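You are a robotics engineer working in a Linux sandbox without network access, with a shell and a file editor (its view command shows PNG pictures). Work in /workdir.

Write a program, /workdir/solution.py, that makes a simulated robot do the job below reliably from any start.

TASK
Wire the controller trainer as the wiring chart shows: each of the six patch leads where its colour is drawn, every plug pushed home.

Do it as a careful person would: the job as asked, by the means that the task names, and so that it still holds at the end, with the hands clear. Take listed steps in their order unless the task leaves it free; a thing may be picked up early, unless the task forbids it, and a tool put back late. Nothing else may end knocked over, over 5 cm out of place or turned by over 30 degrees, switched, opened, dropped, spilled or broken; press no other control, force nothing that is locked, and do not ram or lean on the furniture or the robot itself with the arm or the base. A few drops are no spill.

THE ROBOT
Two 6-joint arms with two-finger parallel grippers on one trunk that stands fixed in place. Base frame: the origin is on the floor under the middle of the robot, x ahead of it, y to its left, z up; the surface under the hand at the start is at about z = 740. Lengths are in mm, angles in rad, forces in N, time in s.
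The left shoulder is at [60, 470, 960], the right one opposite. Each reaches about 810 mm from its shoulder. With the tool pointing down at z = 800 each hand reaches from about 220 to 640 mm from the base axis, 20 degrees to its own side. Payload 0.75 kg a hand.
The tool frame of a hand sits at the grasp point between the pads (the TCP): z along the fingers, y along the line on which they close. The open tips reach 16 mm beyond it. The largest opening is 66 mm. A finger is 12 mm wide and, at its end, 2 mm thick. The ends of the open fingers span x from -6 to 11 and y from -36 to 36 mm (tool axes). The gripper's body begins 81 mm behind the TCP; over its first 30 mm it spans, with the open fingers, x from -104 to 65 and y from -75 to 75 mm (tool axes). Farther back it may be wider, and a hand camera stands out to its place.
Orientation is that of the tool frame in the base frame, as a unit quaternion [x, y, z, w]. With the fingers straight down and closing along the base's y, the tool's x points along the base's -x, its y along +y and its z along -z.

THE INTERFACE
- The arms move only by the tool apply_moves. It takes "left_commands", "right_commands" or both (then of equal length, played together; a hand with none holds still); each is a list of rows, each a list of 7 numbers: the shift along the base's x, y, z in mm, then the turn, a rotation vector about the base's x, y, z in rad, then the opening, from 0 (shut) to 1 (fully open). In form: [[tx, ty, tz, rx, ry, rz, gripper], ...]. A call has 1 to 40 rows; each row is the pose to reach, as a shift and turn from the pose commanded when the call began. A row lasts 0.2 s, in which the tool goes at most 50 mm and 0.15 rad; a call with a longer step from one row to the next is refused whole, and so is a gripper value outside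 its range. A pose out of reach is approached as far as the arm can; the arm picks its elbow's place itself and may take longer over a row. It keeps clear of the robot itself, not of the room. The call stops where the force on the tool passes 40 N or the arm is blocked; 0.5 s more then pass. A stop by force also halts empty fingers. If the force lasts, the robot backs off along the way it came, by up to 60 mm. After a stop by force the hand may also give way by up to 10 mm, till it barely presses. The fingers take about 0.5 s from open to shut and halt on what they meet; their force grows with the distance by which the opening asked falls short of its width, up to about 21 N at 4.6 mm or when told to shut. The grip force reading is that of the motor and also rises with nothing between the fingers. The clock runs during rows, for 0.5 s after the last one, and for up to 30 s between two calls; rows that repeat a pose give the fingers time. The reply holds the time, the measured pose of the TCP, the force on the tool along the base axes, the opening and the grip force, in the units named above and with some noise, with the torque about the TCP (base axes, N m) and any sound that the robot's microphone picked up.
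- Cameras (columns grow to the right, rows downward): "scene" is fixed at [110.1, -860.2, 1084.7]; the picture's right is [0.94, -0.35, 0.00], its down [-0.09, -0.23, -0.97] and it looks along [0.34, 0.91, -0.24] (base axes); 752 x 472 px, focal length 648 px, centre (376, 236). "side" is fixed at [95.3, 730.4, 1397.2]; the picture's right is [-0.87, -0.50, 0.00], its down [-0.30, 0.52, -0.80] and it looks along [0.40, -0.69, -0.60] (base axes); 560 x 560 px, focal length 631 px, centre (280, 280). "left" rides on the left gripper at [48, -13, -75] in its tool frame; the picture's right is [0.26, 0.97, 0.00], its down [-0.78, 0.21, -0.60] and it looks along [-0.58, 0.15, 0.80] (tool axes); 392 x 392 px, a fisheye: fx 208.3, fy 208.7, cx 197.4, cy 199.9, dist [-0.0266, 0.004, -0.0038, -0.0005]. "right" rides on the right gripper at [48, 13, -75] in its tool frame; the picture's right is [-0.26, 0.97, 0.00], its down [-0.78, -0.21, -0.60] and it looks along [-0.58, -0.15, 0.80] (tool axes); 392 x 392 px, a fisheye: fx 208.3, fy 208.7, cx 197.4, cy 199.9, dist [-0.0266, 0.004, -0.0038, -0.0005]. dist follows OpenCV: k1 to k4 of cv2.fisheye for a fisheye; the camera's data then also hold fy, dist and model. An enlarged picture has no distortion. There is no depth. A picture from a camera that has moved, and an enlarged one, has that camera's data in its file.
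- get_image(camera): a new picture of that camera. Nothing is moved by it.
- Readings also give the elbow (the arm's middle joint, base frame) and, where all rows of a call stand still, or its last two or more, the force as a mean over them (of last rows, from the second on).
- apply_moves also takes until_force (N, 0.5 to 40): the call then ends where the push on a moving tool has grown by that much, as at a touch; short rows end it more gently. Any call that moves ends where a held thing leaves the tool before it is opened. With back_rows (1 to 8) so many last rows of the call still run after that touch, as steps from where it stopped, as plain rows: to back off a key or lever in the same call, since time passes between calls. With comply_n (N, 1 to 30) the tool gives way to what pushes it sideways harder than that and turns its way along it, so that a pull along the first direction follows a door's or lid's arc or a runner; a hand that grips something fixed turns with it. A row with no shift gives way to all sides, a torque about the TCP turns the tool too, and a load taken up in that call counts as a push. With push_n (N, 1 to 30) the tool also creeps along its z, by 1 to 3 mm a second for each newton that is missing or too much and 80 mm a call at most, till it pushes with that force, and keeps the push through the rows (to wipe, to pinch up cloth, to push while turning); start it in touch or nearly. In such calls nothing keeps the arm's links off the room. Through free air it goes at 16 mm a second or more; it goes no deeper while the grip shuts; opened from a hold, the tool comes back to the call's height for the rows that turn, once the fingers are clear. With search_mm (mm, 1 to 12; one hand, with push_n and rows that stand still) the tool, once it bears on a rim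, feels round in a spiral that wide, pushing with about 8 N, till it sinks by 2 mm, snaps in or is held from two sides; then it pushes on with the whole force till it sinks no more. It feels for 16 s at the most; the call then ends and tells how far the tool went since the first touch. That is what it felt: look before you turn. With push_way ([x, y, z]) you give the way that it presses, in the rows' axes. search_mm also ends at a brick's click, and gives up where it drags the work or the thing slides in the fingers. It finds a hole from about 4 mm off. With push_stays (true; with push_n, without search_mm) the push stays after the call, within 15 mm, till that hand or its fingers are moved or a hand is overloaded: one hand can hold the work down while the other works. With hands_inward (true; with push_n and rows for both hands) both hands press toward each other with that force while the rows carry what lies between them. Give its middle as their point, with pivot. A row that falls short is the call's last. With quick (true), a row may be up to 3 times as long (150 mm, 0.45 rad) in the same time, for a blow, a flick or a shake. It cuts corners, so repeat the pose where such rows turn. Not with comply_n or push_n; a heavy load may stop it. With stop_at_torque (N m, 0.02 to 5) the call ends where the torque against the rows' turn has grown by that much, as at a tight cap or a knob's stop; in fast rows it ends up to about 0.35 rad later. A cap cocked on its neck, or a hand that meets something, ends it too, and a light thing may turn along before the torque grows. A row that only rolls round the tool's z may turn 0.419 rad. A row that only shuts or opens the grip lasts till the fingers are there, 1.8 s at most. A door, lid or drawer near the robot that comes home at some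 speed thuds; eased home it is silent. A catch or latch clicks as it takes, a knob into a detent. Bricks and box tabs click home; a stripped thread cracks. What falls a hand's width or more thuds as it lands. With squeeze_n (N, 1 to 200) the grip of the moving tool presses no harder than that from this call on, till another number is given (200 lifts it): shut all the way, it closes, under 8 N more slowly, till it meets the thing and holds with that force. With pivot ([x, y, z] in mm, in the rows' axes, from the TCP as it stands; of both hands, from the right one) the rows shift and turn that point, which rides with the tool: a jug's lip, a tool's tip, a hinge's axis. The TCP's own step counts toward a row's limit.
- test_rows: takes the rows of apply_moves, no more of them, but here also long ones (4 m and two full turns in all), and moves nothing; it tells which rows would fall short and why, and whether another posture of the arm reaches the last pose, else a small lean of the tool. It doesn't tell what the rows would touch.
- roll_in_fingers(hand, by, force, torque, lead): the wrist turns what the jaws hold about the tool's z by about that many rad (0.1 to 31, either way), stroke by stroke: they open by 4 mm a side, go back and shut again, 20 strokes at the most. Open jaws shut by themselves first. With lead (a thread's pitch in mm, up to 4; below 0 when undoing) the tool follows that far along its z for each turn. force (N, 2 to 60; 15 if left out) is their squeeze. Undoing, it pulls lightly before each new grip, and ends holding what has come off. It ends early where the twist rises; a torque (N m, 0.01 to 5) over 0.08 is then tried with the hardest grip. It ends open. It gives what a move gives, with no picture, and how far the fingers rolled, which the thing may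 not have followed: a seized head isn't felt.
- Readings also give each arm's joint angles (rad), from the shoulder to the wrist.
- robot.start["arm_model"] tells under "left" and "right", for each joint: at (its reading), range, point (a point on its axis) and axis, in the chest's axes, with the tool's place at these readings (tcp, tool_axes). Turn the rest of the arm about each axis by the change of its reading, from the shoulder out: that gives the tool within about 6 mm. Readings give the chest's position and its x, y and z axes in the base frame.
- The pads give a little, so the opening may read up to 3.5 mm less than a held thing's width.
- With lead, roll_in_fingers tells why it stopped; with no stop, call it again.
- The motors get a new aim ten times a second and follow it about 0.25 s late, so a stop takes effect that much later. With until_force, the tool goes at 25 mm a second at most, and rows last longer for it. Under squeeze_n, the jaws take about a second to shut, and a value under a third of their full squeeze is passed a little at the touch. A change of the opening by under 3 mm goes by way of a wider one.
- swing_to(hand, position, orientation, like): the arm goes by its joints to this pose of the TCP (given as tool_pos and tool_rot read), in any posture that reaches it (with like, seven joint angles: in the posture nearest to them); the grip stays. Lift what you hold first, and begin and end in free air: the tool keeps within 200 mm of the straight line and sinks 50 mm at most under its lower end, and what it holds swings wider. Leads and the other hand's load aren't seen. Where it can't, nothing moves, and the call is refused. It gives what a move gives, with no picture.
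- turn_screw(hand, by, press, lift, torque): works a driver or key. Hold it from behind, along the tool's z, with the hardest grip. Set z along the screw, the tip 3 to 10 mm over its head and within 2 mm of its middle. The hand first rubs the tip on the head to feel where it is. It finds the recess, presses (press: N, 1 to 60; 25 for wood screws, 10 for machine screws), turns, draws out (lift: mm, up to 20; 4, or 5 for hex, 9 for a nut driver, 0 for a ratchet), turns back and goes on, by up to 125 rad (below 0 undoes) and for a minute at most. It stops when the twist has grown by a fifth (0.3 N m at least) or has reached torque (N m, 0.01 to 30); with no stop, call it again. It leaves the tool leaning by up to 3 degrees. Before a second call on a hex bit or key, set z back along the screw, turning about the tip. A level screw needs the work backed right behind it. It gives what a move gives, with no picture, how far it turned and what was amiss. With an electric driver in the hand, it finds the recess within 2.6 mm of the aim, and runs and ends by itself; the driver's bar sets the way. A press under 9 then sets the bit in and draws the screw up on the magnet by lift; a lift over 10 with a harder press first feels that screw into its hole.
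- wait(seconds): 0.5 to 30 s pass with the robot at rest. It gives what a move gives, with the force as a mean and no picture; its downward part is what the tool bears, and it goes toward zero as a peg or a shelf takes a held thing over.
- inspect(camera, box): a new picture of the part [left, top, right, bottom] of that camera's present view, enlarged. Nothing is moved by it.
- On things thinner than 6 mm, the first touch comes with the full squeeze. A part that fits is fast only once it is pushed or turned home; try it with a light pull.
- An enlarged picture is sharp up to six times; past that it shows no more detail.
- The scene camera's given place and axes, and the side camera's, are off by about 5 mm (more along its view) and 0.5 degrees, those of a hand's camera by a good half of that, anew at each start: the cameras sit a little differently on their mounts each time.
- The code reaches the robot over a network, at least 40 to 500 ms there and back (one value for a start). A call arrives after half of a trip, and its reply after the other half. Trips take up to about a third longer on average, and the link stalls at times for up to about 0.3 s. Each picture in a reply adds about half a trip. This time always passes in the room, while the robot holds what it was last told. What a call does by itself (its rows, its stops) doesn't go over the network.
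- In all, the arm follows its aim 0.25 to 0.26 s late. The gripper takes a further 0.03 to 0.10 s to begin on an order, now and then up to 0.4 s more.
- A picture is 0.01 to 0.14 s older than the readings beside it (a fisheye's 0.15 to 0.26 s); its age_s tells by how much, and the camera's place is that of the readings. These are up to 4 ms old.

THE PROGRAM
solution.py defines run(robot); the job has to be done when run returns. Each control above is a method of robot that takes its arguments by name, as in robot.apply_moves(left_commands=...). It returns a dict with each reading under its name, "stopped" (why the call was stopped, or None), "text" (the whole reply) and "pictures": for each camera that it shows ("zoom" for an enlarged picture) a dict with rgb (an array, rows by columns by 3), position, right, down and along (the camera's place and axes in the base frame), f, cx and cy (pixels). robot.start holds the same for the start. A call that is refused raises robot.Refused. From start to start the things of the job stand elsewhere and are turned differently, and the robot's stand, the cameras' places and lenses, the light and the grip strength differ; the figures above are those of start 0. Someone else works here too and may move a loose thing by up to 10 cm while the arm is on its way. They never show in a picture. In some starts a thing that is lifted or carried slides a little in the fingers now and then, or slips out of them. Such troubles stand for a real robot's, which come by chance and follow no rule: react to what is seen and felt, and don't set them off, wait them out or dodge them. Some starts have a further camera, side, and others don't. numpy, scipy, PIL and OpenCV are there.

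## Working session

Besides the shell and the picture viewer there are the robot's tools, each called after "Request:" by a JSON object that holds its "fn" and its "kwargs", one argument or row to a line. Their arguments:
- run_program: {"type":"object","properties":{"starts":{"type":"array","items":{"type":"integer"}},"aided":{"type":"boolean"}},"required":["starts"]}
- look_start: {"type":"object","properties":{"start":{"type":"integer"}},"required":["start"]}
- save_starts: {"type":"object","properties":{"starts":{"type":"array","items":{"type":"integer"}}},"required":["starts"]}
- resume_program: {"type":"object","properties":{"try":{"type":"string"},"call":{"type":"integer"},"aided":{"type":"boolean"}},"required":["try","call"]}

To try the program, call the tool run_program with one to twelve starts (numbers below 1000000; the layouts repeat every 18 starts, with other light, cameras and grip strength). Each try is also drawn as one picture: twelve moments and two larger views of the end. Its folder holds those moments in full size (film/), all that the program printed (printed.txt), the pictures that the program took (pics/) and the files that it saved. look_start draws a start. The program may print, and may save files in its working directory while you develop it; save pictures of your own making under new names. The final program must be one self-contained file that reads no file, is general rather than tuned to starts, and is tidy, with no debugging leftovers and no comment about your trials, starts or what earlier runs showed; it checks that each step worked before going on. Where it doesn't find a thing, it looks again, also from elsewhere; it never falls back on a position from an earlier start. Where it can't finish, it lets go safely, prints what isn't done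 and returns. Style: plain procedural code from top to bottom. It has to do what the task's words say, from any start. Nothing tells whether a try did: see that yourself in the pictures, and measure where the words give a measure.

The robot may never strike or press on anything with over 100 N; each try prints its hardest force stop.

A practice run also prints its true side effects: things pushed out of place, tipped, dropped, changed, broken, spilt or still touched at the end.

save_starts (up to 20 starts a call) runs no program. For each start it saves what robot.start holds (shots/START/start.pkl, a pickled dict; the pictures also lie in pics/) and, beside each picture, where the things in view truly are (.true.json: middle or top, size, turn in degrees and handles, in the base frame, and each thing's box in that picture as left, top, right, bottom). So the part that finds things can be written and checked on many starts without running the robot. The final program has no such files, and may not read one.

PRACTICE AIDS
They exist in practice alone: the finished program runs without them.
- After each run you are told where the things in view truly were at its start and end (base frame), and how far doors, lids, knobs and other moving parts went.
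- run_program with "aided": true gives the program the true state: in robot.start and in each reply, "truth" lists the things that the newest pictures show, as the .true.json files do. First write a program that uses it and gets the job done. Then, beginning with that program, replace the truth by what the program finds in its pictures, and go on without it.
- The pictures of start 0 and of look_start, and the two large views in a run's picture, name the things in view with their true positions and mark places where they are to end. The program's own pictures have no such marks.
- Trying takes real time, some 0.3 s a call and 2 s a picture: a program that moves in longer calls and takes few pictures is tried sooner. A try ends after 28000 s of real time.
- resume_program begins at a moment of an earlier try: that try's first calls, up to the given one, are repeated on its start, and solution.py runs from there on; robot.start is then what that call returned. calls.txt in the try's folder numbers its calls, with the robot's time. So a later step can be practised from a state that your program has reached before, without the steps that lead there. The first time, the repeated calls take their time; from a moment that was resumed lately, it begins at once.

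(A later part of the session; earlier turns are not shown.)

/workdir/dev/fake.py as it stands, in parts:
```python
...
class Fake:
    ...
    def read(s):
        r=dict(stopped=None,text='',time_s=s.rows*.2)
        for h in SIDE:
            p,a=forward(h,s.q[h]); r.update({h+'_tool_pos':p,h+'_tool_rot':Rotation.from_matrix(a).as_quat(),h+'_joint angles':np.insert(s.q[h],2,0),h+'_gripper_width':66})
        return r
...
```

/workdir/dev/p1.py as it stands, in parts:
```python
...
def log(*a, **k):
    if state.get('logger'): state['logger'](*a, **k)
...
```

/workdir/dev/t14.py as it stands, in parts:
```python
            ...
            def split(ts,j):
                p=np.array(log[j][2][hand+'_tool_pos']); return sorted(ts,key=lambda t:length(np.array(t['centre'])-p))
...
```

View /workdir/tmp/b.png

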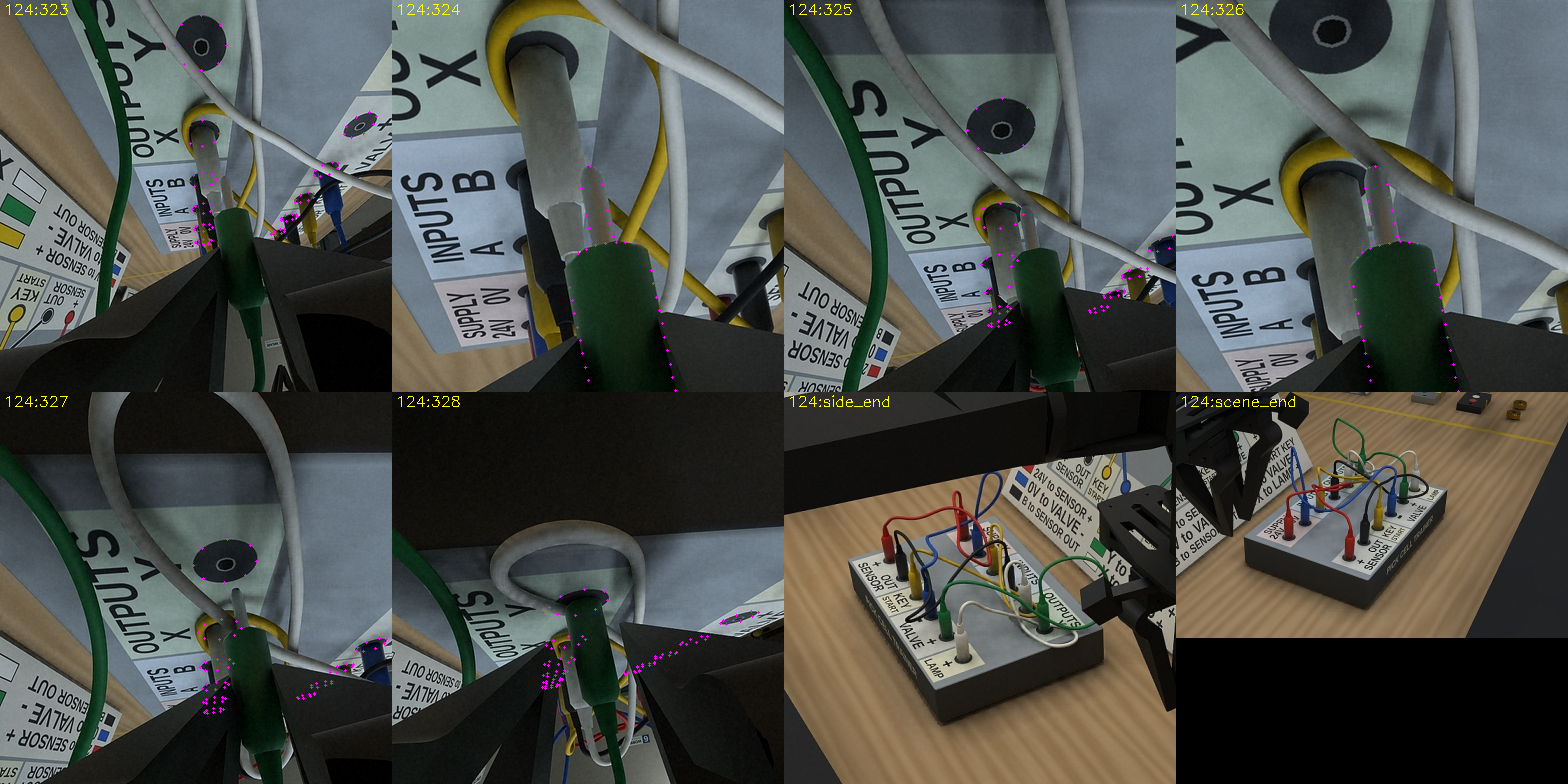

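```bash
cd /workdir/runs; for d in 031_start*; do echo $d; grep -h "standing\|peck SNAP" $d/log.txt | sed -e 's/NOTE.*//' -e 's/drift.*//' -e 's/true None//' | awk '/peck/{p=$0; sub(/.*SNAP/,"",p); next} {print "   ", $0, p}'; done | cut -c1-110
```

```text
031_start120
    [126 353s #14] standing 2 yellow -0.25 0.76 0.75    [ -2.2  -0.5 -13.8] 10.6 
    [187 477s #27] standing 8 yellow 0.0 0.8 0.75    [  0.   -1.  -12.9] 11.1 
    [227 546s #39] standing 3 black -0.25 0.75 0.78    [ -0.2  -0.  -14.6] 10.9 
    [263 605s #49] standing 7 black 0.0 0.83 0.75    [ -0.1  -0.7 -14.3] 11.1 
    [361 768s #74] standing 1 blue 0.0 0.69 0.75    [  0.3   0.  -13. ] 10.9 
    [425 892s #87] standing 9 blue 0.75 0.71 0.75    [ -2.1  -0.  -12.5] 11.3 
    [575 1171s #114] standing 0 red -0.5 0.72 0.47    [  0.3  -0.7 -13.7] 10.9 
    [859 1737s #173] standing 0 red -0.25 0.72 0.75    [ -0.9   0.6 -13.7] 11.6 
    [901 1810s #183] standing 6 red 1.0 0.6 0.06    [ -6.7  -1.1 -28.9] 0.0 
    [915 1845s #187] standing 6 red 0.5 0.64 0.75   [ -6.7  -1.1 -28.9] 0.0 
    [1085 2104s #263] standing 4 white -0.5 0.69 0.69    [  0.   -0.2 -14.2] 11.1 
    [1129 2168s #276] standing 11 white 0.0 0.76 0.75    [  0.8  -0.3 -13.9] 10.8 
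    [1302 2524s #306] standing 5 green 0.0 0.76 0.78    [  0.    0.2 -14.2] 10.9 
    [1361 2643s #319] standing 10 green 0.0 0.89 0.72    [ -1.4  -0.6 -13.7] 10.9 
031_start121
    [111 292s #11] standing 2 yellow -0.25 0.73 0.72    [ -1.4   0.7 -14.7] 10.9 
    [174 410s #24] standing 8 yellow 0.0 0.81 0.75    [ -0.8   0.9 -13.7] 10.9 
    [235 510s #42] standing 3 black -0.25 0.81 0.75    [  0.9  -0.5 -13.9] 10.9 
    [456 842s #98] standing 7 black 0.0 0.71 0.75    [ -0.3  -0.3 -14. ] 10.9 
    [546 994s #122] standing 1 blue 0.0 0.73 0.72    [ -0.5  -0.1 -13.6] 10.9 
    [618 1112s #138] standing 9 blue 0.25 0.72 0.75    [  0.   -1.3 -13.2] 10.9 
    [744 1340s #160] standing 0 red -0.25 0.8 0.62    [ -0.7  -0.3 -14.2] 10.9 
    [804 1449s #173] standing 6 red 0.0 0.73 0.72    [ -0.9  -0.1 -13.9] 10.9 
    [868 1566s #189] standing 4 white 0.0 0.77 0.75    [ -0.    0.2 -13.4] 10.9 
    [925 1660s #202] standing 11 white 0.5 0.67 0.41    [ -0.7  -0.2 -13.9] 10.9 
    [1050 1907s #223] standing 5 green -0.25 0.71 0.75    [ -0.6   0.2 -14.2] 10.9 
    [1090 1972s #233] standing 10 green 0.0 0.71 0.41    [ -1.   -0.4 -14.1] 11.4 
031_start122
    [108 323s #11] standing 2 yellow 0.0 0.73 0.78    [ -1.2   0.6 -14. ] 10.9 
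    [150 406s #21] standing 8 yellow 0.0 0.79 0.75    [ -0.5   0.9 -14. ] 10.9 
    [193 496s #33] standing 3 black 0.0 0.7 0.75    [ -1.8   0.1 -14.1] 10.9 
    [255 619s #46] standing 7 black 0.0 0.83 0.75    [  0.3   0.4 -14.3] 11.5 
    [347 806s #66] standing 1 blue -0.25 0.72 0.75    [ -1.8  -0.  -13.8] 10.9 
    [405 935s #79] standing 9 blue 1.25 0.72 0.75    [  0.   -0.1 -13.8] 10.9 
    [525 1205s #101] standing 0 red 0.0 0.73 0.56    [  0.5   0.5 -14.8] 10.9 
    [628 1411s #123] standing 6 red 0.0 0.71 0.69    [ -1.8   1.2 -13.6] 10.9 
    [694 1540s #141] standing 4 white 0.0 0.7 0.72    [ -0.5   0.2 -13.8] 10.9 
    [732 1606s #151] standing 11 white -0.5 0.73 0.66    [ -0.6  -0.  -13.5] 10.9 
    [857 1873s #173] standing 5 green 0.25 0.8 0.53    [ -0.1   0.3 -14.2] 10.9 
    [899 1950s #183] standing 10 green 0.25 0.65 0.72    [ -0.1  -0.  -13.8] 10.9 
031_start123
    [108 290s #11] standing 2 yellow 0.0 0.73 0.66    [ -0.3  -0.  -14.1] 10.9 
    [167 395s #24] standing 8 yellow 0.25 0.76 0.75    [ -1.3  -0.2 -12.7] 10.9 
    [208 468s #36] standing 3 black -0.25 0.76 0.72    [ -0.9   0.1 -14.2] 10.9 
    [340 754s #63] standing 7 black 0.0 0.87 0.75    [ -1.1  -0.2 -13.8] 11.6 
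    [406 890s #79] standing 1 blue 1.0 0.72 0.44    [  0.1  -0.3 -14.2] 10.9 
    [466 1012s #92] standing 9 blue 0.25 0.74 0.75    [ -0.2   0.6 -14.1] 10.9 
    [592 1263s #114] standing 0 red 4.25 0.73 0.38    [  0.1   0.6 -11.7] 10.9 
    [625 1307s #122] standing 0 red 4.25 0.77 0.44    [  0.2   0.2 -11.9] 10.9 
    [658 1352s #130] standing 0 red 2.0 0.79 0.44    [ -0.1   0.5 -11.3] 10.9 
    [696 1405s #138] standing 0 red 2.75 0.7 0.25    [  1.2  -0.2 -13.2] 10.9 
    [736 1459s #146] standing 0 red 3.0 0.64 0.47    [ -1.   -0.3 -12.5] 10.9 
    [794 1540s #156] standing 0 red 2.75 0.64 0.41    [ -0.8  -0.6 -11.9] 10.9 
    [832 1605s #167] standing 6 red 1.25 0.68 0.62    [  1.1  -0.4 -14.9] 10.9 
    [899 1734s #184] standing 4 white -0.25 0.7 0.72    [ -1.4   0.6 -13.6] 10.9 
    [934 1789s #194] standing 11 white -0.5 0.67 0.72    [ -0.1   0.  -14. ] 10.9 
    [1061 2033s #218] standing 5 green 0.0 0.68 0.78    [ -0.2   0.7 -13.9] 10.9 
    [1129 2168s #231] standing 10 green -0.5 0.63 0.41    [ -1.   -0.3 -14.1] 10.9 
031_start124
    [102 266s #11] standing 2 yellow -0.5 0.66 0.72    [ -0.3   1.  -13.7] 11.1 
    [184 417s #27] standing 8 yellow 0.0 0.8 0.66    [ -0.8   0.1 -13.8] 11.0 
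    [227 494s #39] standing 3 black 0.0 0.71 0.75    [ -1.    0.1 -14.4] 11.0 
    [283 589s #52] standing 7 black 0.0 0.74 0.78    [ -0.2  -1.2 -14.3] 11.0 
    [346 705s #68] standing 1 blue 0.0 0.72 0.75    [ -0.6   0.  -14.1] 11.0 
    [475 956s #94] standing 1 blue 0.0 0.71 0.75    [ -1.   -0.5 -14.2] 11.1 
    [540 1072s #107] standing 9 blue 2.25 0.66 0.53    [ -0.5   0.1 -11.6] 11.0 
    [574 1116s #115] standing 9 blue 0.25 0.75 0.72    [ -0.9   0.7 -13. ] 11.0 
    [749 1472s #142] standing 0 red -0.25 0.72 0.75    [  1.4  -0.5 -15.2] 11.6 
    [984 1832s #201] standing 6 red 0.25 0.65 0.81    [  0.6  -0.1 -14.5] 11.0 
    [1057 1964s #220] standing 4 white 3.0 0.72 0.53    [ -0.5  -0.  -11.9] 11.0 
    [1269 2244s #281] standing 4 white 1.75 0.71 0.53    [ -1.2  -0.3 -12. ] 11.0 
    [1307 2292s #289] standing 4 white 0.0 0.64 0.06    [ -1.5   0.4 -13.9] 11.0 
    [1368 2396s #303] standing 11 white 0.0 0.71 0.75    [ -0.2   0.  -14. ] 11.1 
    [1378 2412s #306] standing 4 white -0.5 0.7 0.28   [ -0.2   0.  -14. ] 11.1 
    [1502 2653s #328] standing 5 green -0.5 0.62 0.66    [  0.1  -0.1 -12.5] 11.0 
    [1537 2708s #338] standing 10 green 0.0 0.82 0.75    [ -0.9  -0.4 -13.4] 11.0 
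031_start125
    [115 315s #14] standing 2 yellow -0.25 0.72 0.75    [ -0.3  -0.6 -13.4] 11.0 
    [177 429s #27] standing 8 yellow -0.25 0.82 0.78    [ -0.9   0.9 -14.3] 11.1 
    [274 596s #49] standing 3 black 1.5 0.72 0.47    [ -0.6  -1.2 -13.6] 11.0 
    [481 885s #104] standing 3 black -0.5 0.7 0.41    [ -1.1  -0.7 -12.5] 11.0 
    [527 958s #117] standing 7 black 0.0 0.69 0.75    [ -2.2   0.5 -13.4] 11.3 
    [588 1060s #133] standing 1 blue -0.25 0.72 0.75    [ -1.6  -0.5 -13.8] 11.0 
    [649 1167s #146] standing 9 blue 0.0 0.79 0.75    [ -1.7   0.3 -13.1] 11.1 
    [780 1409s #171] standing 0 red -0.5 0.77 0.78    [  0.8   1.3 -14.3] 11.0 
    [815 1466s #181] standing 6 red 0.0 0.65 0.69    [ -0.1   0.2 -14.3] 11.2 
    [886 1589s #200] standing 4 white 2.0 0.69 0.75    [ -1.4  -0.7 -13.6] 11.0 
    [945 1664s #214] standing 4 white 2.25 0.67 0.59    [ -1.5   0.2 -10.3] 11.0 
    [985 1716s #223] standing 4 white 0.5 0.78 0.66    [ -2.4   0.5 -13.4] 11.0 
    [1034 1790s #237] standing 11 white -0.5 0.77 0.69    [ -1.6  -0.1 -13.8] 11.0 
    [1176 2065s #261] standing 5 green -0.5 0.8 0.78    [  1.2  -0.6 -14.1] 11.0 
    [1284 2289s #282] standing 5 green -0.5 0.76 0.75    [ -1.8  -0.4 -13.5] 11.0 
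    [1358 2424s #298] standing 10 green 0.0 0.8 0.38    [ -0.8   0.5 -13.8] 11.1 
031_start126
    [108 303s #11] standing 2 yellow -0.25 0.7 0.75    [ -1.5   0.4 -13.8] 10.6 
    [144 366s #21] standing 8 yellow 0.0 0.83 0.72    [ -0.3  -0.1 -14.2] 11.0 
    [186 452s #33] standing 3 black -0.5 0.8 0.75    [ -0.8  -0.7 -14.1] 10.6 
    [250 573s #46] standing 7 black 0.0 0.73 0.78    [ -0.4  -0.6 -13.7] 11.0 
    [308 673s #62] standing 1 blue -0.25 0.75 0.75    [ -0.7  -0.4 -13.7] 10.6 
    [367 778s #75] standing 9 blue -0.5 0.73 0.16    [ -0.6   0.5 -13.8] 10.6 
    [649 1387s #123] standing 0 red 0.0 0.83 0.75    [ -0.5  -0.6 -13.1] 10.6 
    [711 1504s #136] standing 6 red 0.25 0.72 0.78    [ -0.1  -0.4 -13.1] 11.0 
    [781 1638s #154] standing 4 white 0.0 0.76 0.75    [ -1.1  -0.4 -14.4] 10.6 
    [839 1739s #167] standing 11 white -0.5 0.77 0.75    [  1.1   0.3 -15.1] 11.0 
    [958 1983s #189] standing 5 green -0.25 0.8 0.72    [  0.3   0.6 -14.8] 11.0 
    [1019 2102s #202] standing 10 green 0.25 0.7 0.72    [ -2.   -0.7 -13.3] 11.4 
031_start127
    [103 267s #11] standing 2 yellow -0.25 0.76 0.75    [ -0.1  -0.2 -14.9] 10.9 
    [174 400s #28] standing 8 yellow 0.0 0.81 0.66    [  0.1   0.2 -14.2] 10.9 
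    [243 505s #49] standing 3 black -0.5 0.75 0.69    [ -0.   -0.7 -13.1] 10.9 
    [315 641s #66] standing 7 black -0.25 0.87 0.78    [ -0.8  -0.5 -13.6] 10.9 
    [376 750s #82] standing 1 blue 0.25 0.74 0.72    [ -2.7  -0.7 -13.9] 10.7 
    [435 852s #95] standing 9 blue 0.25 0.72 0.75    [ -1.9   0.4 -13.3] 10.9 
    [546 1042s #116] standing 0 red 0.0 0.73 0.47    [  0.8  -0.2 -13.9] 10.9 
    [582 1094s #126] standing 6 red 0.0 0.75 0.66    [  0.4   0.1 -14.2] 10.9 
    [663 1234s #154] standing 4 white 0.0 0.78 0.75    [ -1.9  -1.3 -13.2] 10.9 
    [699 1285s #164] standing 11 white -0.5 0.82 0.75    [  0.4   0.6 -13. ] 10.9 
    [829 1518s #189] standing 5 green 0.5 0.75 0.69    [ -1.4  -0.8 -14. ] 10.9 
    [867 1580s #199] standing 10 green -0.25 0.76 0.34    [ -0.4  -0.3 -14.3] 10.9 
031_start128
    [108 305s #11] standing 2 yellow 0.25 0.75 0.78    [ -1.3  -0.3 -13.9] 10.9 
    [188 458s #27] standing 8 yellow 0.75 0.8 0.72    [ -0.7   0.4 -14. ] 10.9 
    [239 537s #42] standing 3 black 0.0 0.74 0.78    [ -1.3  -0.8 -13.4] 10.9 
    [324 696s #58] standing 7 black 0.0 0.72 0.75    [ -0.5  -0.3 -14.3] 10.9 
    [366 763s #70] standing 1 blue 0.0 0.86 0.56    [ -0.8   0.2 -14.4] 10.9 
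    [460 963s #84] standing 9 blue 0.75 0.74 0.75    [ -1.4   0.1 -14.2] 10.9 
    [580 1187s #106] standing 0 red 0.25 0.64 0.69    [  0.3  -0.7 -14.7] 10.9 
    [660 1344s #124] standing 6 red 0.25 0.82 0.72    [  1.   -0.2 -14.6] 11.3 
    [725 1457s #142] standing 4 white 0.0 0.68 0.72    [ -1.2  -0.5 -13.5] 10.9 
    [760 1508s #152] standing 11 white -0.5 0.78 0.56    [ -0.1   0.3 -13.8] 10.9 
    [880 1742s #174] standing 5 green 0.25 0.75 0.75    [ -0.5   0.3 -14.6] 10.9 
    [937 1841s #187] standing 10 green 0.0 0.73 0.72    [ -0.5   0.2 -13.9] 10.9 
031_start129
    [112 304s #11] standing 2 yellow 0.0 0.73 0.72    [ -1.8  -0.4 -14.3] 10.8 
    [147 357s #21] standing 8 yellow 0.0 0.71 0.75    [ -0.6  -0.1 -13.7] 10.8 
    [187 433s #33] standing 3 black -0.25 0.74 0.75    [ -2.3  -0.3 -13.4] 10.8 
    [248 545s #46] standing 7 black -0.25 0.69 0.75    [ -0.3  -0.6 -13.8] 10.8 
    [311 648s #62] standing 1 blue -0.25 0.69 0.72    [ -0.5  -1.1 -14.5] 10.8 
    [390 789s #78] standing 9 blue 2.25 0.71 0.53    [ -1.2  -1.3 -12.3] 10.8 
    [427 834s #86] standing 9 blue 0.0 0.78 0.72    [ -1.6   1.7 -13.7] 10.8 
    [552 1056s #109] standing 0 red -0.25 0.72 0.75    [  0.2  -0.3 -14.5] 10.8 
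    [587 1108s #119] standing 6 red -0.25 0.73 0.75    [ -1.5  -0.2 -13.7] 10.8 
    [656 1233s #138] standing 4 white -0.25 0.74 0.75    [ -0.8  -0.  -14.3] 10.8 
    [846 1485s #193] standing 11 white 0.25 0.7 0.75    [  0.4   0.6 -14.4] 11.5 
    [987 1732s #221] standing 5 green 0.0 0.59 0.34    [  0.6  -0.7 -13.2] 10.8 
    [1023 1788s #231] standing 10 green 2.0 0.74 0.69    [ -1.6  -0.6 -12.4] 10.8 
    [1058 1831s #239] standing 10 green -0.25 0.88 0.66    [ -0.5  -0.6 -14. ] 11.2 
031_start130
    [108 320s #11] standing 2 yellow 0.0 0.81 0.75    [ -0.4   0.2 -14. ] 10.8 
    [167 446s #24] standing 8 yellow 0.0 0.79 0.72    [  0.1   0.4 -14. ] 11.0 
    [206 528s #36] standing 3 black 0.0 0.69 0.5    [ -0.3   0.5 -14.4] 11.0 
    [270 664s #49] standing 7 black 0.25 0.71 0.69    [ -0.7   0.1 -13.8] 11.0 
    [313 761s #61] standing 1 blue 0.25 0.71 0.75    [  0.2  -0.3 -14.1] 11.0 
    [403 958s #77] standing 9 blue -0.25 0.75 0.66    [ -0.1   0.7 -13.8] 11.0 
    [522 1203s #99] standing 0 red 0.25 0.82 0.75    [ -0.4  -0.3 -13.1] 11.0 
    [561 1273s #109] standing 6 red 0.0 0.74 0.69    [  0.3  -0.2 -14.2] 11.0 
    [637 1426s #128] standing 4 white 2.25 0.74 0.28    [ -0.5   0.2 -12.2] 11.0 
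    [675 1486s #136] standing 4 white 2.5 0.69 0.19    [ -1.5   0.2 -13.2] 11.0 
    [755 1611s #154] standing 4 white 0.0 0.73 0.09    [ -2.3  -0.8 -13.9] 10.8 
    [793 1682s #165] standing 11 white -0.5 0.76 0.69    [  0.2  -0.2 -14. ] 11.0 
    [805 1702s #168] standing 4 white 0.0 0.74 0.22   [  0.2  -0.2 -14. ] 11.0 
    [924 1970s #190] standing 5 green 0.0 0.7 0.75    [  0.1   0.4 -13.1] 11.0 
    [961 2041s #200] standing 10 green -0.25 0.88 0.75    [ -0.9  -0.2 -13.7] 11.0 
031_start131
    [138 348s #15] standing 2 yellow 0.0 0.71 0.72    [ -0.6   0.3 -13.9] 10.9 
    [204 474s #28] standing 8 yellow -0.5 0.87 0.72    [  0.2  -0.3 -14.3] 11.3 
    [245 549s #40] standing 3 black 0.0 0.67 0.75    [ -0.7   0.2 -13.8] 10.9 
    [327 702s #56] standing 7 black 0.0 0.81 0.75    [ -0.4  -0.2 -13.7] 11.5 
    [394 823s #72] standing 1 blue 0.25 0.59 0.34    [ -1.1   0.  -13.8] 10.7 
    [456 938s #85] standing 9 blue 0.0 0.7 0.72    [ -0.8  -0.  -13.7] 11.5 
    [761 1606s #119] standing 0 red 0.25 0.72 0.47    [ -1.6  -1.  -13.3] 10.7 
    [795 1660s #129] standing 6 red 0.5 0.73 0.72    [ -1.9  -0.5 -14.3] 10.9 
    [940 1889s #186] standing 4 white 0.25 0.68 0.75    [ -0.7  -0.3 -13.9] 10.9 
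    [976 1943s #196] standing 11 white 1.25 0.73 0.75    [ -0.6   0.2 -13.5] 10.9 
    [1096 2167s #218] standing 5 green 0.25 0.7 0.75    [ -0.3   0.1 -14.1] 10.9 
    [1132 2225s #228] standing 10 green 0.0 0.74 0.38    [ -0.8   0.4 -13.7] 10.7 
```

```bash
cd /workdir/dev; sed -n 1,118p p3.py; python - <<'E'
import re,glob
rows=[]
for f in sorted(glob.glob('/workdir/runs/031_start*/log.txt')):
    L=open(f).read().split('\n')
    for i,l in enumerate(L):
        if 'peck SNAP' in l and 'standing' in L[i+1]:
            z=float(re.search(r'SNAP \[\s*\S+\s+\S+\s+(\S+?)\s*\]',l).group(1))
            fs=[int(a) for a in re.findall(r'NOTE \((\d+), ',l)]
            s=L[i+1]; m=re.search(r'#(\d+)\] standing (\d+) (\w+) (\S+) (\S+) (\S+)',s)
            n=re.findall(r'NOTE \((\d+), \[\S+, \S+, (\S+)\]',s)
            rows.append((z,f[-11:-8],m.group(1),m.group(2),m.group(3),float(m.group(4)),m.group(5),m.group(6),max(fs),n[-1][1] if n else None))
for r in sorted(rows,reverse=True):
    if r[0]>-13.25 or r[5]>0.7 or r[8]>17: print(*r)
E
```

```text
from p2 import *
#CUT


# ---------------------------------------------------------------- seeing plugs

def tints(rgb):
    """Red against green, blue against green and lightness, as logarithms."""
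    log = np.log(rgb + np.float32(10))
    return np.stack([log[..., 0] - log[..., 1], log[..., 2] - log[..., 1], 0.5 * log.mean(-1)], -1)


def box_corners(middle, axes, half):
    return middle + np.array(list(itertools.product(*zip(-half, half)))) @ axes.T


def top_view(view, middle, radius):
    """The level plane through a point from above: tints against the wood, and masks of what shows of it.

    The first mask takes in the trainer's walls, before which a plug may lean; the second leaves them out.
    """
    panel, axes = state["panel"]
    solids = [box_corners(panel + axes @ (SOCKETS[socket] + 22 * UP), axes, np.array([7, 7, 24]))
              for socket in state["seated"]]
    on_table, walls = middle[2] < panel[2] - 20, []
    if on_table:
        walls = [box_corners(panel + axes @ TRAINER_MIDDLE, axes, TRAINER_HALF + 1)]
        solids += [walls[0][1::2], box_corners(*state["chart"])]
    (image, mask), (_, plane) = (flatten(view, middle, np.eye(3), (radius, radius), STEP, outline_mask(view, hiding))
                                 for hiding in (solids, solids + walls))
    image = tints(image)
    if on_table and plane.mean() > 0.3:
        state["wood"].setdefault(view["hand"], []).append(np.median(image[plane > 0], axis=0))
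    image -= np.median(state["wood"].get(view["hand"], [WOOD]), axis=0)
    light = np.where(plane > 0, image[..., 2], np.median(image[plane > 0, 2]) if plane.any() else 0)
    image[..., 2] -= cv2.medianBlur(np.clip(128 + 128 * light, 0, 255).astype(np.uint8), 45) / 128 - 1
    return image, mask, plane


def share_of(colour, image):
    """How much each pixel looks like a lead of this colour, from 0 to 1."""
    tint, (least, greatest) = np.float32(COLOURS[colour][:2]), COLOURS[colour][2:]
    chroma, light = image[..., :2], image[..., 2]
    amount = np.clip(chroma @ tint / (tint @ tint), 0, 2)
    stray = length(chroma - amount[..., None] * tint) / (0.12 + 0.15 * length(tint))
    return np.minimum(amount, 1) * np.exp(-stray ** 2) * np.clip(1 + np.minimum(light - least, greatest - light) / 0.12, 0, 1)


def note_cables(view, middle, radius):
    """Brings the list of spots on the table where a lead shows up to date, for the part that is in this picture."""
    middle = middle * FLAT + UP * (table_z() + 3)
    image, _, plane = top_view(view, middle, radius)
    shares = np.array([share_of(colour, image) for colour in COLOURS])
    marked = (shares.max(0) > 0.75) * plane
    cells = np.argwhere(marked * cv2.blur(marked, (3, 3)) > 0.4)
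    old = state["cables"]
    hidden = sample(plane, (old[None, :, 1::-1] - middle[1::-1]) / STEP + len(plane) / 2)[0] < 0.5
    new = np.c_[middle[:2] + STEP * (cells - len(plane) // 2), shares.argmax(0)[tuple(cells.T)]]
    state["cables"] = np.vstack([old[hidden], new])


def plug_pattern(angle):
    """Weights that add up to 1 over a lying plug, and to less over a cable or a broad patch of its colour."""
    x, y = np.meshgrid(*[STEP * np.arange(-28, 29)] * 2, indexing="ij")
    s, across = 30 - x * np.cos(angle) - y * np.sin(angle), np.abs(y * np.cos(angle) - x * np.sin(angle))
    parts = ((0.45, 15, 44, 0, 3), (0.45, 15, 44, 3, 5.3), (0.2, 46, 62, 0, 2), (-0.6, 2, 11.5, 2.5, 8),
             (-0.2, 2, 11.5, 0, 2.5), (-0.8, 12, 44, 8.5, 12), (-0.3, 50, 62, 5, 9))
    masks = [(weight, (s0 <= s) & (s <= s1) & (a0 <= across) & (across < a1)) for weight, s0, s1, a0, a1 in parts]
    return sum(weight * mask / mask.sum() for weight, mask in masks).astype(np.float32) / 1.1


def spot_plugs(view, colour, middle, radius):
    """Likely plugs of a colour that lie level about a point: their score, tip and pin direction, the best first."""
    image, mask, plane = top_view(view, middle, radius)
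    share, mask = share_of(colour, image), plane if colour == "black" else mask
    angles = np.arange(36) * np.pi / 18
    scores = np.array([cv2.filter2D(share * mask, -1, np.maximum(pattern, 0))
                       + cv2.filter2D(np.maximum(share * mask, 0.2 - mask), -1, np.minimum(pattern, 0))
                       for pattern in map(plug_pattern, angles)])
    best, found = scores.max(0), []
    while best.max() > 0.25 and len(found) < 4:
        row, column = np.unravel_index(best.argmax(), best.shape)
        pin = about_z(angles[scores[:, row, column].argmax()])[:, 0]
        place = middle + STEP * np.array([row - len(best) // 2, column - len(best) // 2, 0])
        found.append((best.max(), place + 30 * pin, pin))
        ends = [(int(column + k * pin[1] / STEP), int(row + k * pin[0] / STEP)) for k in (-22, 18)]
        cv2.line(best, *ends, 0, int(18 / STEP))
    return found


def outline_axes(tip, pin, eye):
    """The directions from a plug's axis to its side and to its front, as seen from an eye."""
    side = unit(np.cross(pin, eye - tip))
    return side, np.cross(side, pin)


def shoulder_arc(tip, pin, side, front):
    """Points on the front of the edge with which a plug meets the panel."""
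    angles = np.radians(np.r_[-60:61:8])[:, None]
    return tip - PIN * pin + 5.2 * (np.sin(angles) * side + np.cos(angles) * front)


def plug_outline(tip, pin, eye, last):
    """Points on a plug's outline as seen from an eye, up to a distance from its tip, and their outward directions."""
    side, front = outline_axes(tip, pin, eye)
    s = np.r_[3:12, 16:44, 44.8, 45.5, 46.2, 49:57]
    s = s[s < last, None]
    radius = np.interp(s, *PLUG.T)
    slope = np.interp(s + 0.5, *PLUG.T) - np.interp(s - 0.5, *PLUG.T)
    arc = shoulder_arc(tip, pin, side, front)
    points = [tip - s * pin + radius * side, tip - s * pin - radius * side, arc, tip + np.c_[[-0.4, 0, 0.4]] * side]
    return np.vstack(points), unit(np.vstack([slope * pin + side, slope * pin - side, np.tile(pin, (len(arc) + 3, 1))]))


def fit_plug(view, tip, pin, last=57, reaches=(4, 2, 1, 0.7), firm=(0.03, 0.05)):
    """Fits a plug's outline to the picture, holding its distance and its pitch as firmly as told.

    Gives the share of the outline that fits, the tip and the pin's direction.
-10.3 125 214 4 white 2.25 0.67 0.59 17 -1.6
-11.3 123 130 0 red 2.0 0.79 0.44 17 -1.2
-11.6 124 107 9 blue 2.25 0.66 0.53 25 -0.3
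-11.7 123 114 0 red 4.25 0.73 0.38 21 0.1
-11.9 124 220 4 white 3.0 0.72 0.53 21 -1.0
-11.9 123 156 0 red 2.75 0.64 0.41 21 -0.1
-11.9 123 122 0 red 4.25 0.77 0.44 17 0.0
-12.0 124 281 4 white 1.75 0.71 0.53 25 -0.1
-12.2 130 128 4 white 2.25 0.74 0.28 25 -0.4
-12.3 129 78 9 blue 2.25 0.71 0.53 21 -0.1
-12.4 129 231 10 green 2.0 0.74 0.69 17 -0.2
-12.5 125 104 3 black -0.5 0.7 0.41 13 -1.0
-12.5 124 328 5 green -0.5 0.62 0.66 21 -1.4
-12.5 123 146 0 red 3.0 0.64 0.47 21 -0.1
-12.5 120 87 9 blue 0.75 0.71 0.75 13 -0.9
-12.7 123 24 8 yellow 0.25 0.76 0.75 13 -0.9
-12.9 120 27 8 yellow 0.0 0.8 0.75 13 -1.6
-13.0 127 164 11 white -0.5 0.82 0.75 13 -0.5
-13.0 124 115 9 blue 0.25 0.75 0.72 17 -0.1
-13.0 120 74 1 blue 0.0 0.69 0.75 13 -0.4
-13.1 130 99 0 red 0.25 0.82 0.75 13 -0.6
-13.1 130 190 5 green 0.0 0.7 0.75 13 -1.3
-13.1 127 49 3 black -0.5 0.75 0.69 17 -0.1
-13.1 126 136 6 red 0.25 0.72 0.78 13 -1.2
-13.1 126 123 0 red 0.0 0.83 0.75 13 -1.2
-13.1 125 146 9 blue 0.0 0.79 0.75 13 -0.1
-13.2 130 136 4 white 2.5 0.69 0.19 25 -0.1
-13.2 129 221 5 green 0.0 0.59 0.34 13 -0.7
-13.2 127 154 4 white 0.0 0.78 0.75 13 -0.2
-13.2 123 138 0 red 2.75 0.7 0.25 13 -1.1
-13.2 121 138 9 blue 0.25 0.72 0.75 13 -0.7
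-13.4 125 223 4 white 0.5 0.78 0.66 25 -0.7
-13.5 131 196 11 white 1.25 0.73 0.75 21 0.0
-13.6 125 49 3 black 1.5 0.72 0.47 17 0.0
-13.6 125 200 4 white 2.0 0.69 0.75 13 -0.3
-13.7 129 86 9 blue 0.0 0.78 0.72 21 -0.1
-13.7 120 114 0 red -0.5 0.72 0.47 21 -0.1
-13.8 122 79 9 blue 1.25 0.72 0.75 13 -0.1
-13.8 122 183 10 green 0.25 0.65 0.72 21 -0.1
-14.0 128 27 8 yellow 0.75 0.8 0.72 17 0.0
-14.1 122 33 3 black 0.0 0.7 0.75 21 -0.5
-14.2 128 84 9 blue 0.75 0.74 0.75 13 -0.1
-14.2 123 79 1 blue 1.0 0.72 0.44 17 0.0
-14.4 124 39 3 black 0.0 0.71 0.75 21 -0.2
-14.9 123 167 6 red 1.25 0.68 0.62 21 -0.1
-28.9 120 183 6 red 1.0 0.6 0.06 25 -0.2
```

```bash
cd /workdir/dev; sed -n 1,411p p5.py
```

```text
from p4 import *
#CUT


# ---------------------------------------------------------------- finding loose plugs

def body(plug):
    """The middle of a plug, which is given by its tip and the direction of its pin."""
    return plug[0] - 30 * plug[1]


def tail(plug):
    return plug[0] - 57 * plug[1]


def over_trainer(points, margin):
    middle, axes = state["panel"]
    return (np.abs((points - middle) @ axes - TRAINER_MIDDLE) < TRAINER_HALF + margin)[..., :2].all(-1)


def rest_level(points):
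    """The height of a plug's axis when it lies at a place, on the table or on the trainer."""
    return table_z() + 6.05 + TRAINER_HEIGHT * over_trainer(points, -3)


def likely_plugs(view, colour, middle, radius):
    """Candidates for loose plugs of a colour about a point, on the table and on the trainer."""
    found = []
    for level in {rest_level(point) for point in [*around(middle, radius), *around(middle, radius / 2), middle]}:
        found += [(score, (tip, pin)) for score, tip, pin in spot_plugs(view, colour, middle * FLAT + level * UP, radius)
                  if score > 0.4 and rest_level(tip - 30 * pin) == level]
    return sorted(found, key=lambda candidate: -candidate[0])


def at_rest(plug, eye):
    """Slides a plug along the line of sight till it bears on what is under it, unless it clearly hangs in the air."""
    tip, pin = plug
    points, sight = tip - PLUG[:, :1] * pin, body(plug) - eye
    gap = (points[:, 2] - PLUG[:, 1] * length(pin * FLAT) - rest_level(points) + 6.05).min()
    return (tip - sight * gap / sight[2] if gap < 0.04 * length(sight) else tip), pin


def confirm_plug(hand, colour, plug, known=False):
    """Takes a close picture of a loose plug and fits its outline; gives its exact pose, or None if it is not one."""
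    view = look(hand, around(body(plug), 45))
    eye = view["place"]
    firm = 0.002 * length(body(plug) - eye), 0.1
    options = [fit_plug(view, *plug, firm=firm) if known else (0, *plug)]
    spotted = [other for _, other in likely_plugs(view, colour, body(plug), 60)
               if length(np.cross(body(other) - body(plug), unit(body(plug) - eye))) < 22]
    guesses = (1, 0, 0), (1, 0.25, 0), (1, 0.5, 0), (1, 0, 9), (1, 0, -9), (1, 0.8, 0), (1, 1.1, 0), (-1, 0, 0), (-1, 0.7, 0)
    for other, (way, lean, slide) in itertools.product(spotted[:2], guesses):
        if max(option[0] for option in options) < 0.9:
            pin = turn(unit(np.cross(way * other[1], body(other) - eye)) * lean) @ (way * other[1])
            share, tip, pin = fit_plug(view, *at_rest((body(other) + (30 + slide) * pin, pin), eye), firm=firm)
            options.append((share - 0.1 * abs(pin[2]), tip, pin))
    share, *plug = max(options, key=lambda option: option[0])
    rested = at_rest(plug, eye)
    if share > 0.65:
        note_cables(view, body(rested), 40)
    log('confirm', colour, round(share, 2), body(rested), np.degrees(heading(plug[1])).round(), 'pitch', np.degrees(-np.arcsin(plug[1][2])).round(), 'slid', (rested[0]-plug[0])[2].round(1), view=view, plug=plug)
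    return rested if share > 0.65 else None


def view_spot(spot, radius, earlier=()):
    """Looks down on a place with the nearer hand that can; gives the picture, or None.

    The hand turns the other way than for earlier pictures nearby, so that its fingers hide another part.
    """
    rights = np.reshape([view["axes"][:, 0] for view in earlier if length(view["spot"] - spot) < 100], (-1, 3))
    for hand in sorted(SIDE, key=lambda hand: length(spot - shoulder(hand)) + 0.3 * length(spot - pose(hand)[0])):
        options = next(filter(None, (view_poses(hand, spot, distance, high=0.33) for distance in (300, 360, 420))), None)
        if options:
            make_room(hand, spot)
            alike = [np.maximum(rights @ camera_pose(hand, q, np.zeros(9))[1][:, 0], -0.3).sum() for q in options]
            if travel(hand, options[np.argmin(np.round(alike, 1))], table_z() + 180):
                view = dict(look(hand, around(spot, radius)), spot=spot)
                note_cables(view, spot, radius)
                return view
    return None


def make_room(hand, spot):
    """Parks the other hand unless it is well away from this one's work."""
    other = pose(OTHER[hand])[0]
    if SIDE[hand] * (min(spot, pose(hand)[0], key=lambda point: SIDE[hand] * point[1])[1] - other[1]) < 450:
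        park(OTHER[hand])


def search_spots():
    """Places that together cover the table round the trainer."""
    middle = state["panel"][0] * FLAT + UP * (table_z() + 6)
    return [middle + [x, y, 0] for x, y in ((-60, 230), (70, 260), (70, 410), (-70, 410), (-150, 0), (-60, -230),
                                            (70, -260), (70, -410), (-70, -410), (60, 0), (-170, 180), (-170, -180))]


def find_plugs(colour, count):
    """So many loose plugs of a colour: sought where they were last seen, then everywhere, each place from two sides."""
    found, views = [], []
    hints = [body(plug) for plug in state["loose"].get(colour, [])]
    between = [np.mean(hints, axis=0)] if len(hints) > 1 and length(hints[0] - hints[1]) < 130 else []
    elsewhere = sorted(search_spots(), key=lambda spot: min([length(spot - hint) for hint in hints], default=0))
    for spot in between + 2 * hints + 2 * elsewhere:
        ends = [*map(body, found), *(socket_place(socket) for socket, other in state["seated"].items() if other == colour)]
        if len(found) == count or not all(15 < length(spot - end) < 500 for end in ends):
            continue
        view = view_spot(spot, 170, views)
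        views += [view] if view else []
        for _, plug in likely_plugs(view, colour, spot, 190)[:4] if view else []:
            if len(found) < count and all(length(body(plug) - body(other)) > 11 for other in found):
                plug = confirm_plug(view["hand"], colour, plug)
                if plug and all(length(body(plug) - body(other)) > 9 for other in found):
                    found.append(plug)
    state["loose"][colour] = found
    return found


def survey():
    """Looks the table over and notes where each lead's plugs seem to lie."""
    seen = {colour: [] for colour in COLOURS}
    for spot in search_spots()[:9]:
        view = view_spot(spot, 190)
        for colour in COLOURS if view else []:
            seen[colour] += likely_plugs(view, colour, spot, 180)
    for colour, candidates in seen.items():
        plugs = []
        for _, plug in sorted(candidates, key=lambda candidate: -candidate[0]):
            in_field = abs(body(plug)[1]) < FIELD + 70 and body(plug)[0] > state["edge"] - 60
            if in_field and all(18 < length(body(plug) - body(other)) < 450 for other in plugs):
                plugs.append(plug)
        state["loose"][colour] = plugs[:2]


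def check_trainer(offset):
    """Looks at the trainer again, in case it has shifted, and strikes off plugs whose sockets show empty."""
    for reach, swing in ((30, 0.12), (130, 0.44), (130, 0.88)):
        view = view_spot(state["panel"][0] + offset, 130 + reach)
        offset = -offset
        if not view:
            continue
        middle, axes, shares, alike = locate_panel(view, *state["panel"], reach + 10, swing)
        log('tracked', middle - state['panel'][0], np.degrees(turn_of(axes @ state['panel'][1].T)), shares.sum().round(1), round(alike, 2), view=view, panel=(middle, axes))
        if alike > 0.38 and shares.sum() > (2 if length(middle - state["panel"][0]) < 15 else 3) and axes[2, 2] > 0.995:
            sight = middle - view["place"]
            state["panel"] = middle + sight * (state["panel"][0] - middle)[2] / sight[2], about_z(heading(axes[:, 0]))
            state.update(stirred=False, lost=0)
            image, mask = flatten(view, middle + 8 * UP, axes, (90, 130), 1)
            for socket, share in socket_shares(tints(image), mask, state["seated"]).items():
                if shares[socket] > 0.88 and share < 0.2:
                    log('doubt', socket, share)
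                    del state["seated"][socket]
            return True
    state["lost"] += 1
    return False


def socket_shares(image, mask, colours):
    """How much the middles of some sockets show the colours given for them, in a flattened picture of the panel."""
    image = image - np.median(image[mask > 0], axis=0) + [*COLOURS["white"][:2], 0]
    middles = [image[int(x) + 88:int(x) + 93, int(y) + 128:int(y) + 133] for x, y, _ in SOCKETS]
    return {socket: share_of(colour, middles[socket] + [0, 0, 0.3 * (colour == "white")]).mean()
            for socket, colour in colours.items()}


# ---------------------------------------------------------------- planning grasps

class Grasp(NamedTuple):
    angle: float  # from the fingers to the pin
    flip: float  # the turn about the fingers
    roll: float = 0  # about the plug
    skew: float = 0  # by which the closing fingers swing the plug
    shift: float = 0  # by which they push it sideways


def grasp_gap(grasp):
    """Rolled fingers open less, so that the lower one does not keep the other from the plug."""
    return GRASP_GAP - 20 * abs(grasp.roll)


def swung(plug, skew, shift=0):
    """A lying plug after it has swung about the place where it is gripped, and slid sideways."""
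    pin = about_z(skew) @ plug[1]
    return plug[0] + GRIP_AT * (pin - plug[1]) + shift * about_z(heading(pin))[:, 1], pin


def grasp_pose(plug, grasp):
    """The tool pose that holds a loose plug; the fingertips go down to what it lies on, unless it stands well up."""
    tip, pin = swung(plug, grasp.skew, grasp.shift)
    axes = (about_z(heading(pin)) @ about_y(-np.arcsin(pin[2])) @ turn([grasp.roll, 0, 0])
            @ about_y(np.pi / 2 + grasp.angle) @ about_z(grasp.flip))
    place = tip - GRIP_AT * pin - axes @ PAD
    return place * FLAT + UP * max(floor_height(plug, axes, grasp_gap(grasp)), place[2] - 5), axes


def floor_height(plug, axes, gap):
    """The tool's height when the open fingertips touch what a plug lies on."""
    return rest_level(plug[0] - GRIP_AT * plug[1]) - 6.05 - (hand_points("left", gap)[:4] @ axes[2]).min()


def way_out(hand, place, axes, gap):
    """The direction in which the open hand comes to a grasp and leaves it, or None: along the fingers if there is room."""
    points, q = place + hand_points(hand, gap)[TIPS:] @ axes.T, inverse(hand, place, axes)
    needed = min(free_space(points).min(), 12) - 1
    for way in (-axes[:, 2], unit(UP - axes[:, 2]), UP):
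        if (way[2] > 0.5 and all(joint_room(inverse(hand, place + back * way, axes, q)) > 0.02 for back in (30, 65))
                and free_space(np.vstack([points + back * way for back in (12, 25, 45, 65)])).min() > needed):
            return way
    return None


def pinches(plug, place, axes):
    """How many of the fingers would sweep a cable in, as they close on a plug that lies on the table."""
    frame = about_z(heading(plug[1]))
    along, across = ((state["cables"][:, :2] - (plug[0] - GRIP_AT * plug[1])[:2]) @ frame[:2, :2]).T
    own = state["cables"][:, 2] == list(COLOURS).index(state["colour"])
    beside = across[(np.abs(along) < 10) & (np.abs(across) < 16) & (np.abs(across) > np.where(own, 12, 6))]
    tips = hand_points("left", 12)[:4] @ axes.T
    return sum((side * beside > 0).sum() > 4 and place[2] + tips[side * tips @ frame[:, 1] > 0, 2].min(initial=99) < table_z() + 5
               for side in (1, -1))


def grasp_cost(hand, plug, grasp, margin=1.0):
    """How awkward a grasp is; infinite where the arm can't do it."""
    (place, axes), gap = grasp_pose(plug, grasp), grasp_gap(grasp)
    q = inverse(hand, place, axes)
    if joint_room(q) < 0.06 * margin:
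        return np.inf
    free = clearance(hand, q, gap, TIPS)
    if free > 0 and not over_trainer(plug[0] - GRIP_AT * plug[1], -3):
        free = min(free, free_space(place + hand_points(hand, gap)[:TIPS] @ axes.T).min() + 3)
    if free < 5 * margin or way_out(hand, place, axes, gap) is None:
        return np.inf
    end_on = abs(unit(place + axes @ mount(hand, 0)[0] - body(plug)) @ plug[1]) > 0.75
    return (bending(grasp) + 4 * max(0, 0.25 - joint_room(q)) + max(0, 20 - free) / 10 + end_on
            + among_arches(hand, q, gap) / 15 + 4 * pinches(plug, place, axes))


def bending(grasp):
    """The cost of a grasp's being other than square."""
    return 3 * abs(grasp.roll) + 12 * grasp.roll ** 2 + 3 * abs(grasp.skew) + abs(grasp.shift) / 4


def best_grasp(hand, plug, angle, flip, margin=1.0):
    """The best grasp at this angle and turn of the fingers, with its cost. One that has failed here costs more."""
    best = np.inf, None
    near_wall = over_trainer(body(plug), 30)
    grasps = [Grasp(angle, flip, *rest) for rest in itertools.product(
        (0, -0.15, 0.15, -0.3, 0.3), (0, -0.17, 0.17, -0.33, 0.33), (0, -3.5, 3.5, -7, 7) if near_wall else (0,))]
    if joint_room(inverse(hand, *grasp_pose(plug, grasps[0]))) > -0.5:
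        for grasp in sorted(grasps, key=bending):
            if bending(grasp) < best[0]:
                best = min(best, (grasp_cost(hand, plug, grasp, margin), grasp), key=lambda option: option[0])
    failures = sum(other == hand and failed.flip == flip and abs(failed.angle - angle) < 0.4 and length(spot - body(plug)) < 20
                   for other, failed, spot in state["failed"])
    return best[0] + 2.5 * failures, best[1]


def upright_pose(held, point, bearing):
    """The tool pose that puts a held plug's tip at a point, pin down, with the fingers pointing along a bearing."""
    axes = turn_onto(held[1], -UP)
    axes = about_z(bearing - heading(axes[:, 2])) @ axes
    return point - axes @ held[0], axes


def best_bearing(hand, socket, held, margin=1.0, shunned=()):
    """The best direction from which a hand plugs into a socket, with its cost."""
    point, options = socket_place(socket), [(np.inf, 0)]
    taken = np.reshape([socket_place(other) for other in state["seated"]], (-1, 3))
    for bearing in np.arange(-2.4, 2.41, 0.08):
        low, high = (inverse(hand, *upright_pose(held, point + height * UP, bearing)) for height in (-PIN, 70))
        room = min(joint_room(low), joint_room(high))
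        if room > 0.05 * margin:
            eye = camera_pose(hand, low, np.r_[np.zeros(6), state["offsets"][hand][6:]])[0]
            free = clearance(hand, low, RELEASE_GAP, TIPS)
            hidden = free_space(np.linspace(eye, point + 20 * UP, 12)[1:-2]).min() < 6
            if free > 4 * margin:
                cables = np.maximum(0, 1 - length((taken - eye) * FLAT) / 120).sum()
                cost = 4 * max(0, 0.35 - room) + max(0, 18 - free) / 5 + hidden + 0.2 * abs(low[3]) + 1.5 * cables
                options.append((cost + sum(max(0, 1 - 3 * abs(bearing - other)) for other in shunned), bearing))
    return min(options)


def ready_hold(angle):
    """A plug's pose in the tool frame when it is gripped square, at an angle to the fingers."""
    pin = about_y(angle)[:, 2]
    return PAD + GRIP_AT * pin, pin


def socket_costs(socket):
    """For each hand and each angle of the grasp, how awkward it is to plug into a socket."""
    return {(hand, angle): best_bearing(hand, socket, ready_hold(angle))[0] + 4 * abs(angle - READY_ANGLE)
            for hand in SIDE for angle in READY_ANGLES}


def plan_direct(plug, costs):
    """The cost, the hand and the grasp to take a plug straight to the socket whose costs are given."""
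    best = np.inf, None, None
    for (hand, angle), socket_cost in sorted(costs.items(), key=lambda item: item[1]):
        if socket_cost < best[0]:
            cost, grasp = best_grasp(hand, plug, angle, np.pi)
            best = min(best, (cost + socket_cost, hand, grasp), key=lambda option: option[0])
    return best


def plan_picks(plug):
    """All ways to pick a plug up: their costs, hands and grasps."""
    for margin in (1, 0.2):
        picks = [(*best_grasp(hand, plug, angle, flip, margin), hand) for hand in SIDE for flip in (0, np.pi)
                 for angle in np.radians([50, 65, 90, 115, 130])]
        if min(pick[0] for pick in picks) < 8:
            break
    return [(cost, hand, grasp) for cost, grasp, hand in picks if grasp]


def picks_of(plug):
    """The ways to pick a plug up, planned once in each step."""
    key = tuple(plug[0])
    if key not in state["picks"]:
        state["picks"][key] = plan_picks(plug)
    return state["picks"][key]


def staging_places():
    """Plug poses on the table before and beside the trainer."""
    middle, axes = state["panel"]
    spots = [(x, y) for x in (-130, -150, -170) for y in range(-240, 241, 40)]
    spots += [(x, side * y) for x in range(-90, 191, 40) for y in (185, 210, 235, 260) for side in (1, -1)]
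    return [(middle + axes @ [x, y, 6.05 - TRAINER_HEIGHT] + 30 * pin, pin)
            for x, y in spots for pin in (about_z(angle)[:, 0] for angle in np.arange(-5, 6) * 0.35)]


def drag_cost(place, partner):
    """How badly a plug that is laid at a place drags its loose partner, draws the cable over the trainer or crowds it."""
    apart = length((tail(place) - tail(partner)) * FLAT)
    return (max(0, apart - 260) / 30 + 3 * over_trainer(np.linspace(tail(place), tail(partner), 12), 5).any()
            + max(0, 90 - length(body(place) - body(partner))) / 15)


def places_to_plug_from(costs, anchor, partner):
    """Staging places with the cost of plugging in from them. The tail is to stay near the lead's first socket, the anchor."""
    takers = {hand: min((cost, angle) for (other, angle), cost in costs.items() if other == hand and angle > READY_ANGLE - 0.1)
              for hand in SIDE}
    places = []
    for place in staging_places():
        outward = (tail(place) - anchor) * FLAT
        strain = length(outward) - SLACK
        if strain < 25 and not (partner and on_panel(anchor)[1] * on_panel(body(place))[1] < 0):
            sprung = swung(place, 0.25 * np.cross(place[1], unit(outward))[2])
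            ready = min([9] + [cost + grasp_cost(hand, sprung, Grasp(angle, np.pi))
                               for hand, (cost, angle) in takers.items() if cost < np.inf])
            places.append((ready + (drag_cost(place, partner) if partner else 0) + max(0, strain + 25) / 15
                           + (1 - place[1] @ unit(outward)) / 3, place))
    return places


def places_to_hand_over(taker):
    """Staging places that both hands may reach, with the cost of one hand's taking a plug from them to its own side."""
    grasps = [Grasp(angle, flip) for angle in np.radians([50, 70, 90, 115]) for flip in (0, np.pi)]
    return [(min([20] + [grasp_cost(taker, place, grasp) for grasp in grasps]) + 1 - SIDE[taker] * place[1][1], place)
            for place in staging_places() if abs(body(place)[1]) < 230 and SIDE[taker] * place[1][1] > -0.1]


def twist(hand, first, last):
    """How far the hand turns about the vertical on its way from one tool pose to another."""
    path = np.linspace(inverse(hand, *first), inverse(hand, *last), 7)
    return abs(wrap(np.diff([heading(forward(hand, q)[1][:, 1]) for q in path])).sum())


def plan_move(plug, picks, places):
    """The hand, the grasp and the place to lay a plug down, clear of the trainer, the other leads and the table's edge."""
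    cables = KDTree(state["cables"][state["cables"][:, 2] != list(COLOURS).index(state["colour"]), :2])
    options = []
    for cost, place in places:
        room = free_space(np.array([place[0], place[0] - 75 * place[1]])).min()
        inland = min(place[0][0], tail(place)[0]) - state["edge"]
        if room > 15 and inland > 0:
            crowd = max(0, 36 - cables.query([place[0][:2], body(place)[:2], tail(place)[:2]], 5)[0][:, -1].min()) / 9
            tried = sum(max(0, 2 - length(place[0] - other[0]) / 30) for other in state["tried"])
            margins = max(0, 45 - inland) / 25 + max(0, 45 - room) / 20 + max(0, abs(body(place)[1]) - FIELD) / 10
            options.append((cost + crowd + tried + margins + abs(wrap(heading(place[1]) - heading(plug[1]))) / 2, place))
    best = np.inf, None, None, None
    for cost, place in sorted(options, key=lambda option: option[0]):
        for pick_cost, hand, grasp in picks:
            if cost + pick_cost < best[0]:
                total = cost + pick_cost + grasp_cost(hand, place, Grasp(*grasp[:2]))
                if total < best[0]:
                    total += 4 * max(0, twist(hand, grasp_pose(plug, grasp), grasp_pose(place, Grasp(*grasp[:2]))) - 2)
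                best = min(best, (total, hand, grasp, place), key=lambda option: option[0])
    return best[1:]


def on_panel(point):
    """A point in the panel's frame."""
    middle, axes = state["panel"]
    return (point - middle) @ axes


def lane_route(start, side, end):
    """Points by which a lead is drawn round the trainer's front toward one side, from a start to so far out."""
    middle, axes = state["panel"]
    corners = [y for y in (-190, 0, 190) if side * on_panel(start)[1] + 40 < y < end - 40]
    return [middle + axes @ [LANE, side * y, 105 - TRAINER_HEIGHT] for y in corners]


def dragged(partner, route):
    """Where a loose plug is likely to end up when the other end of its lead takes a route."""
    for point in route:
        pull = (point - tail(partner)) * FLAT
        if length(pull) > TRAIL:
            partner = point * FLAT - (TRAIL + 57) * unit(pull) + UP * (table_z() + 6.05), -unit(pull)
    return partner
```

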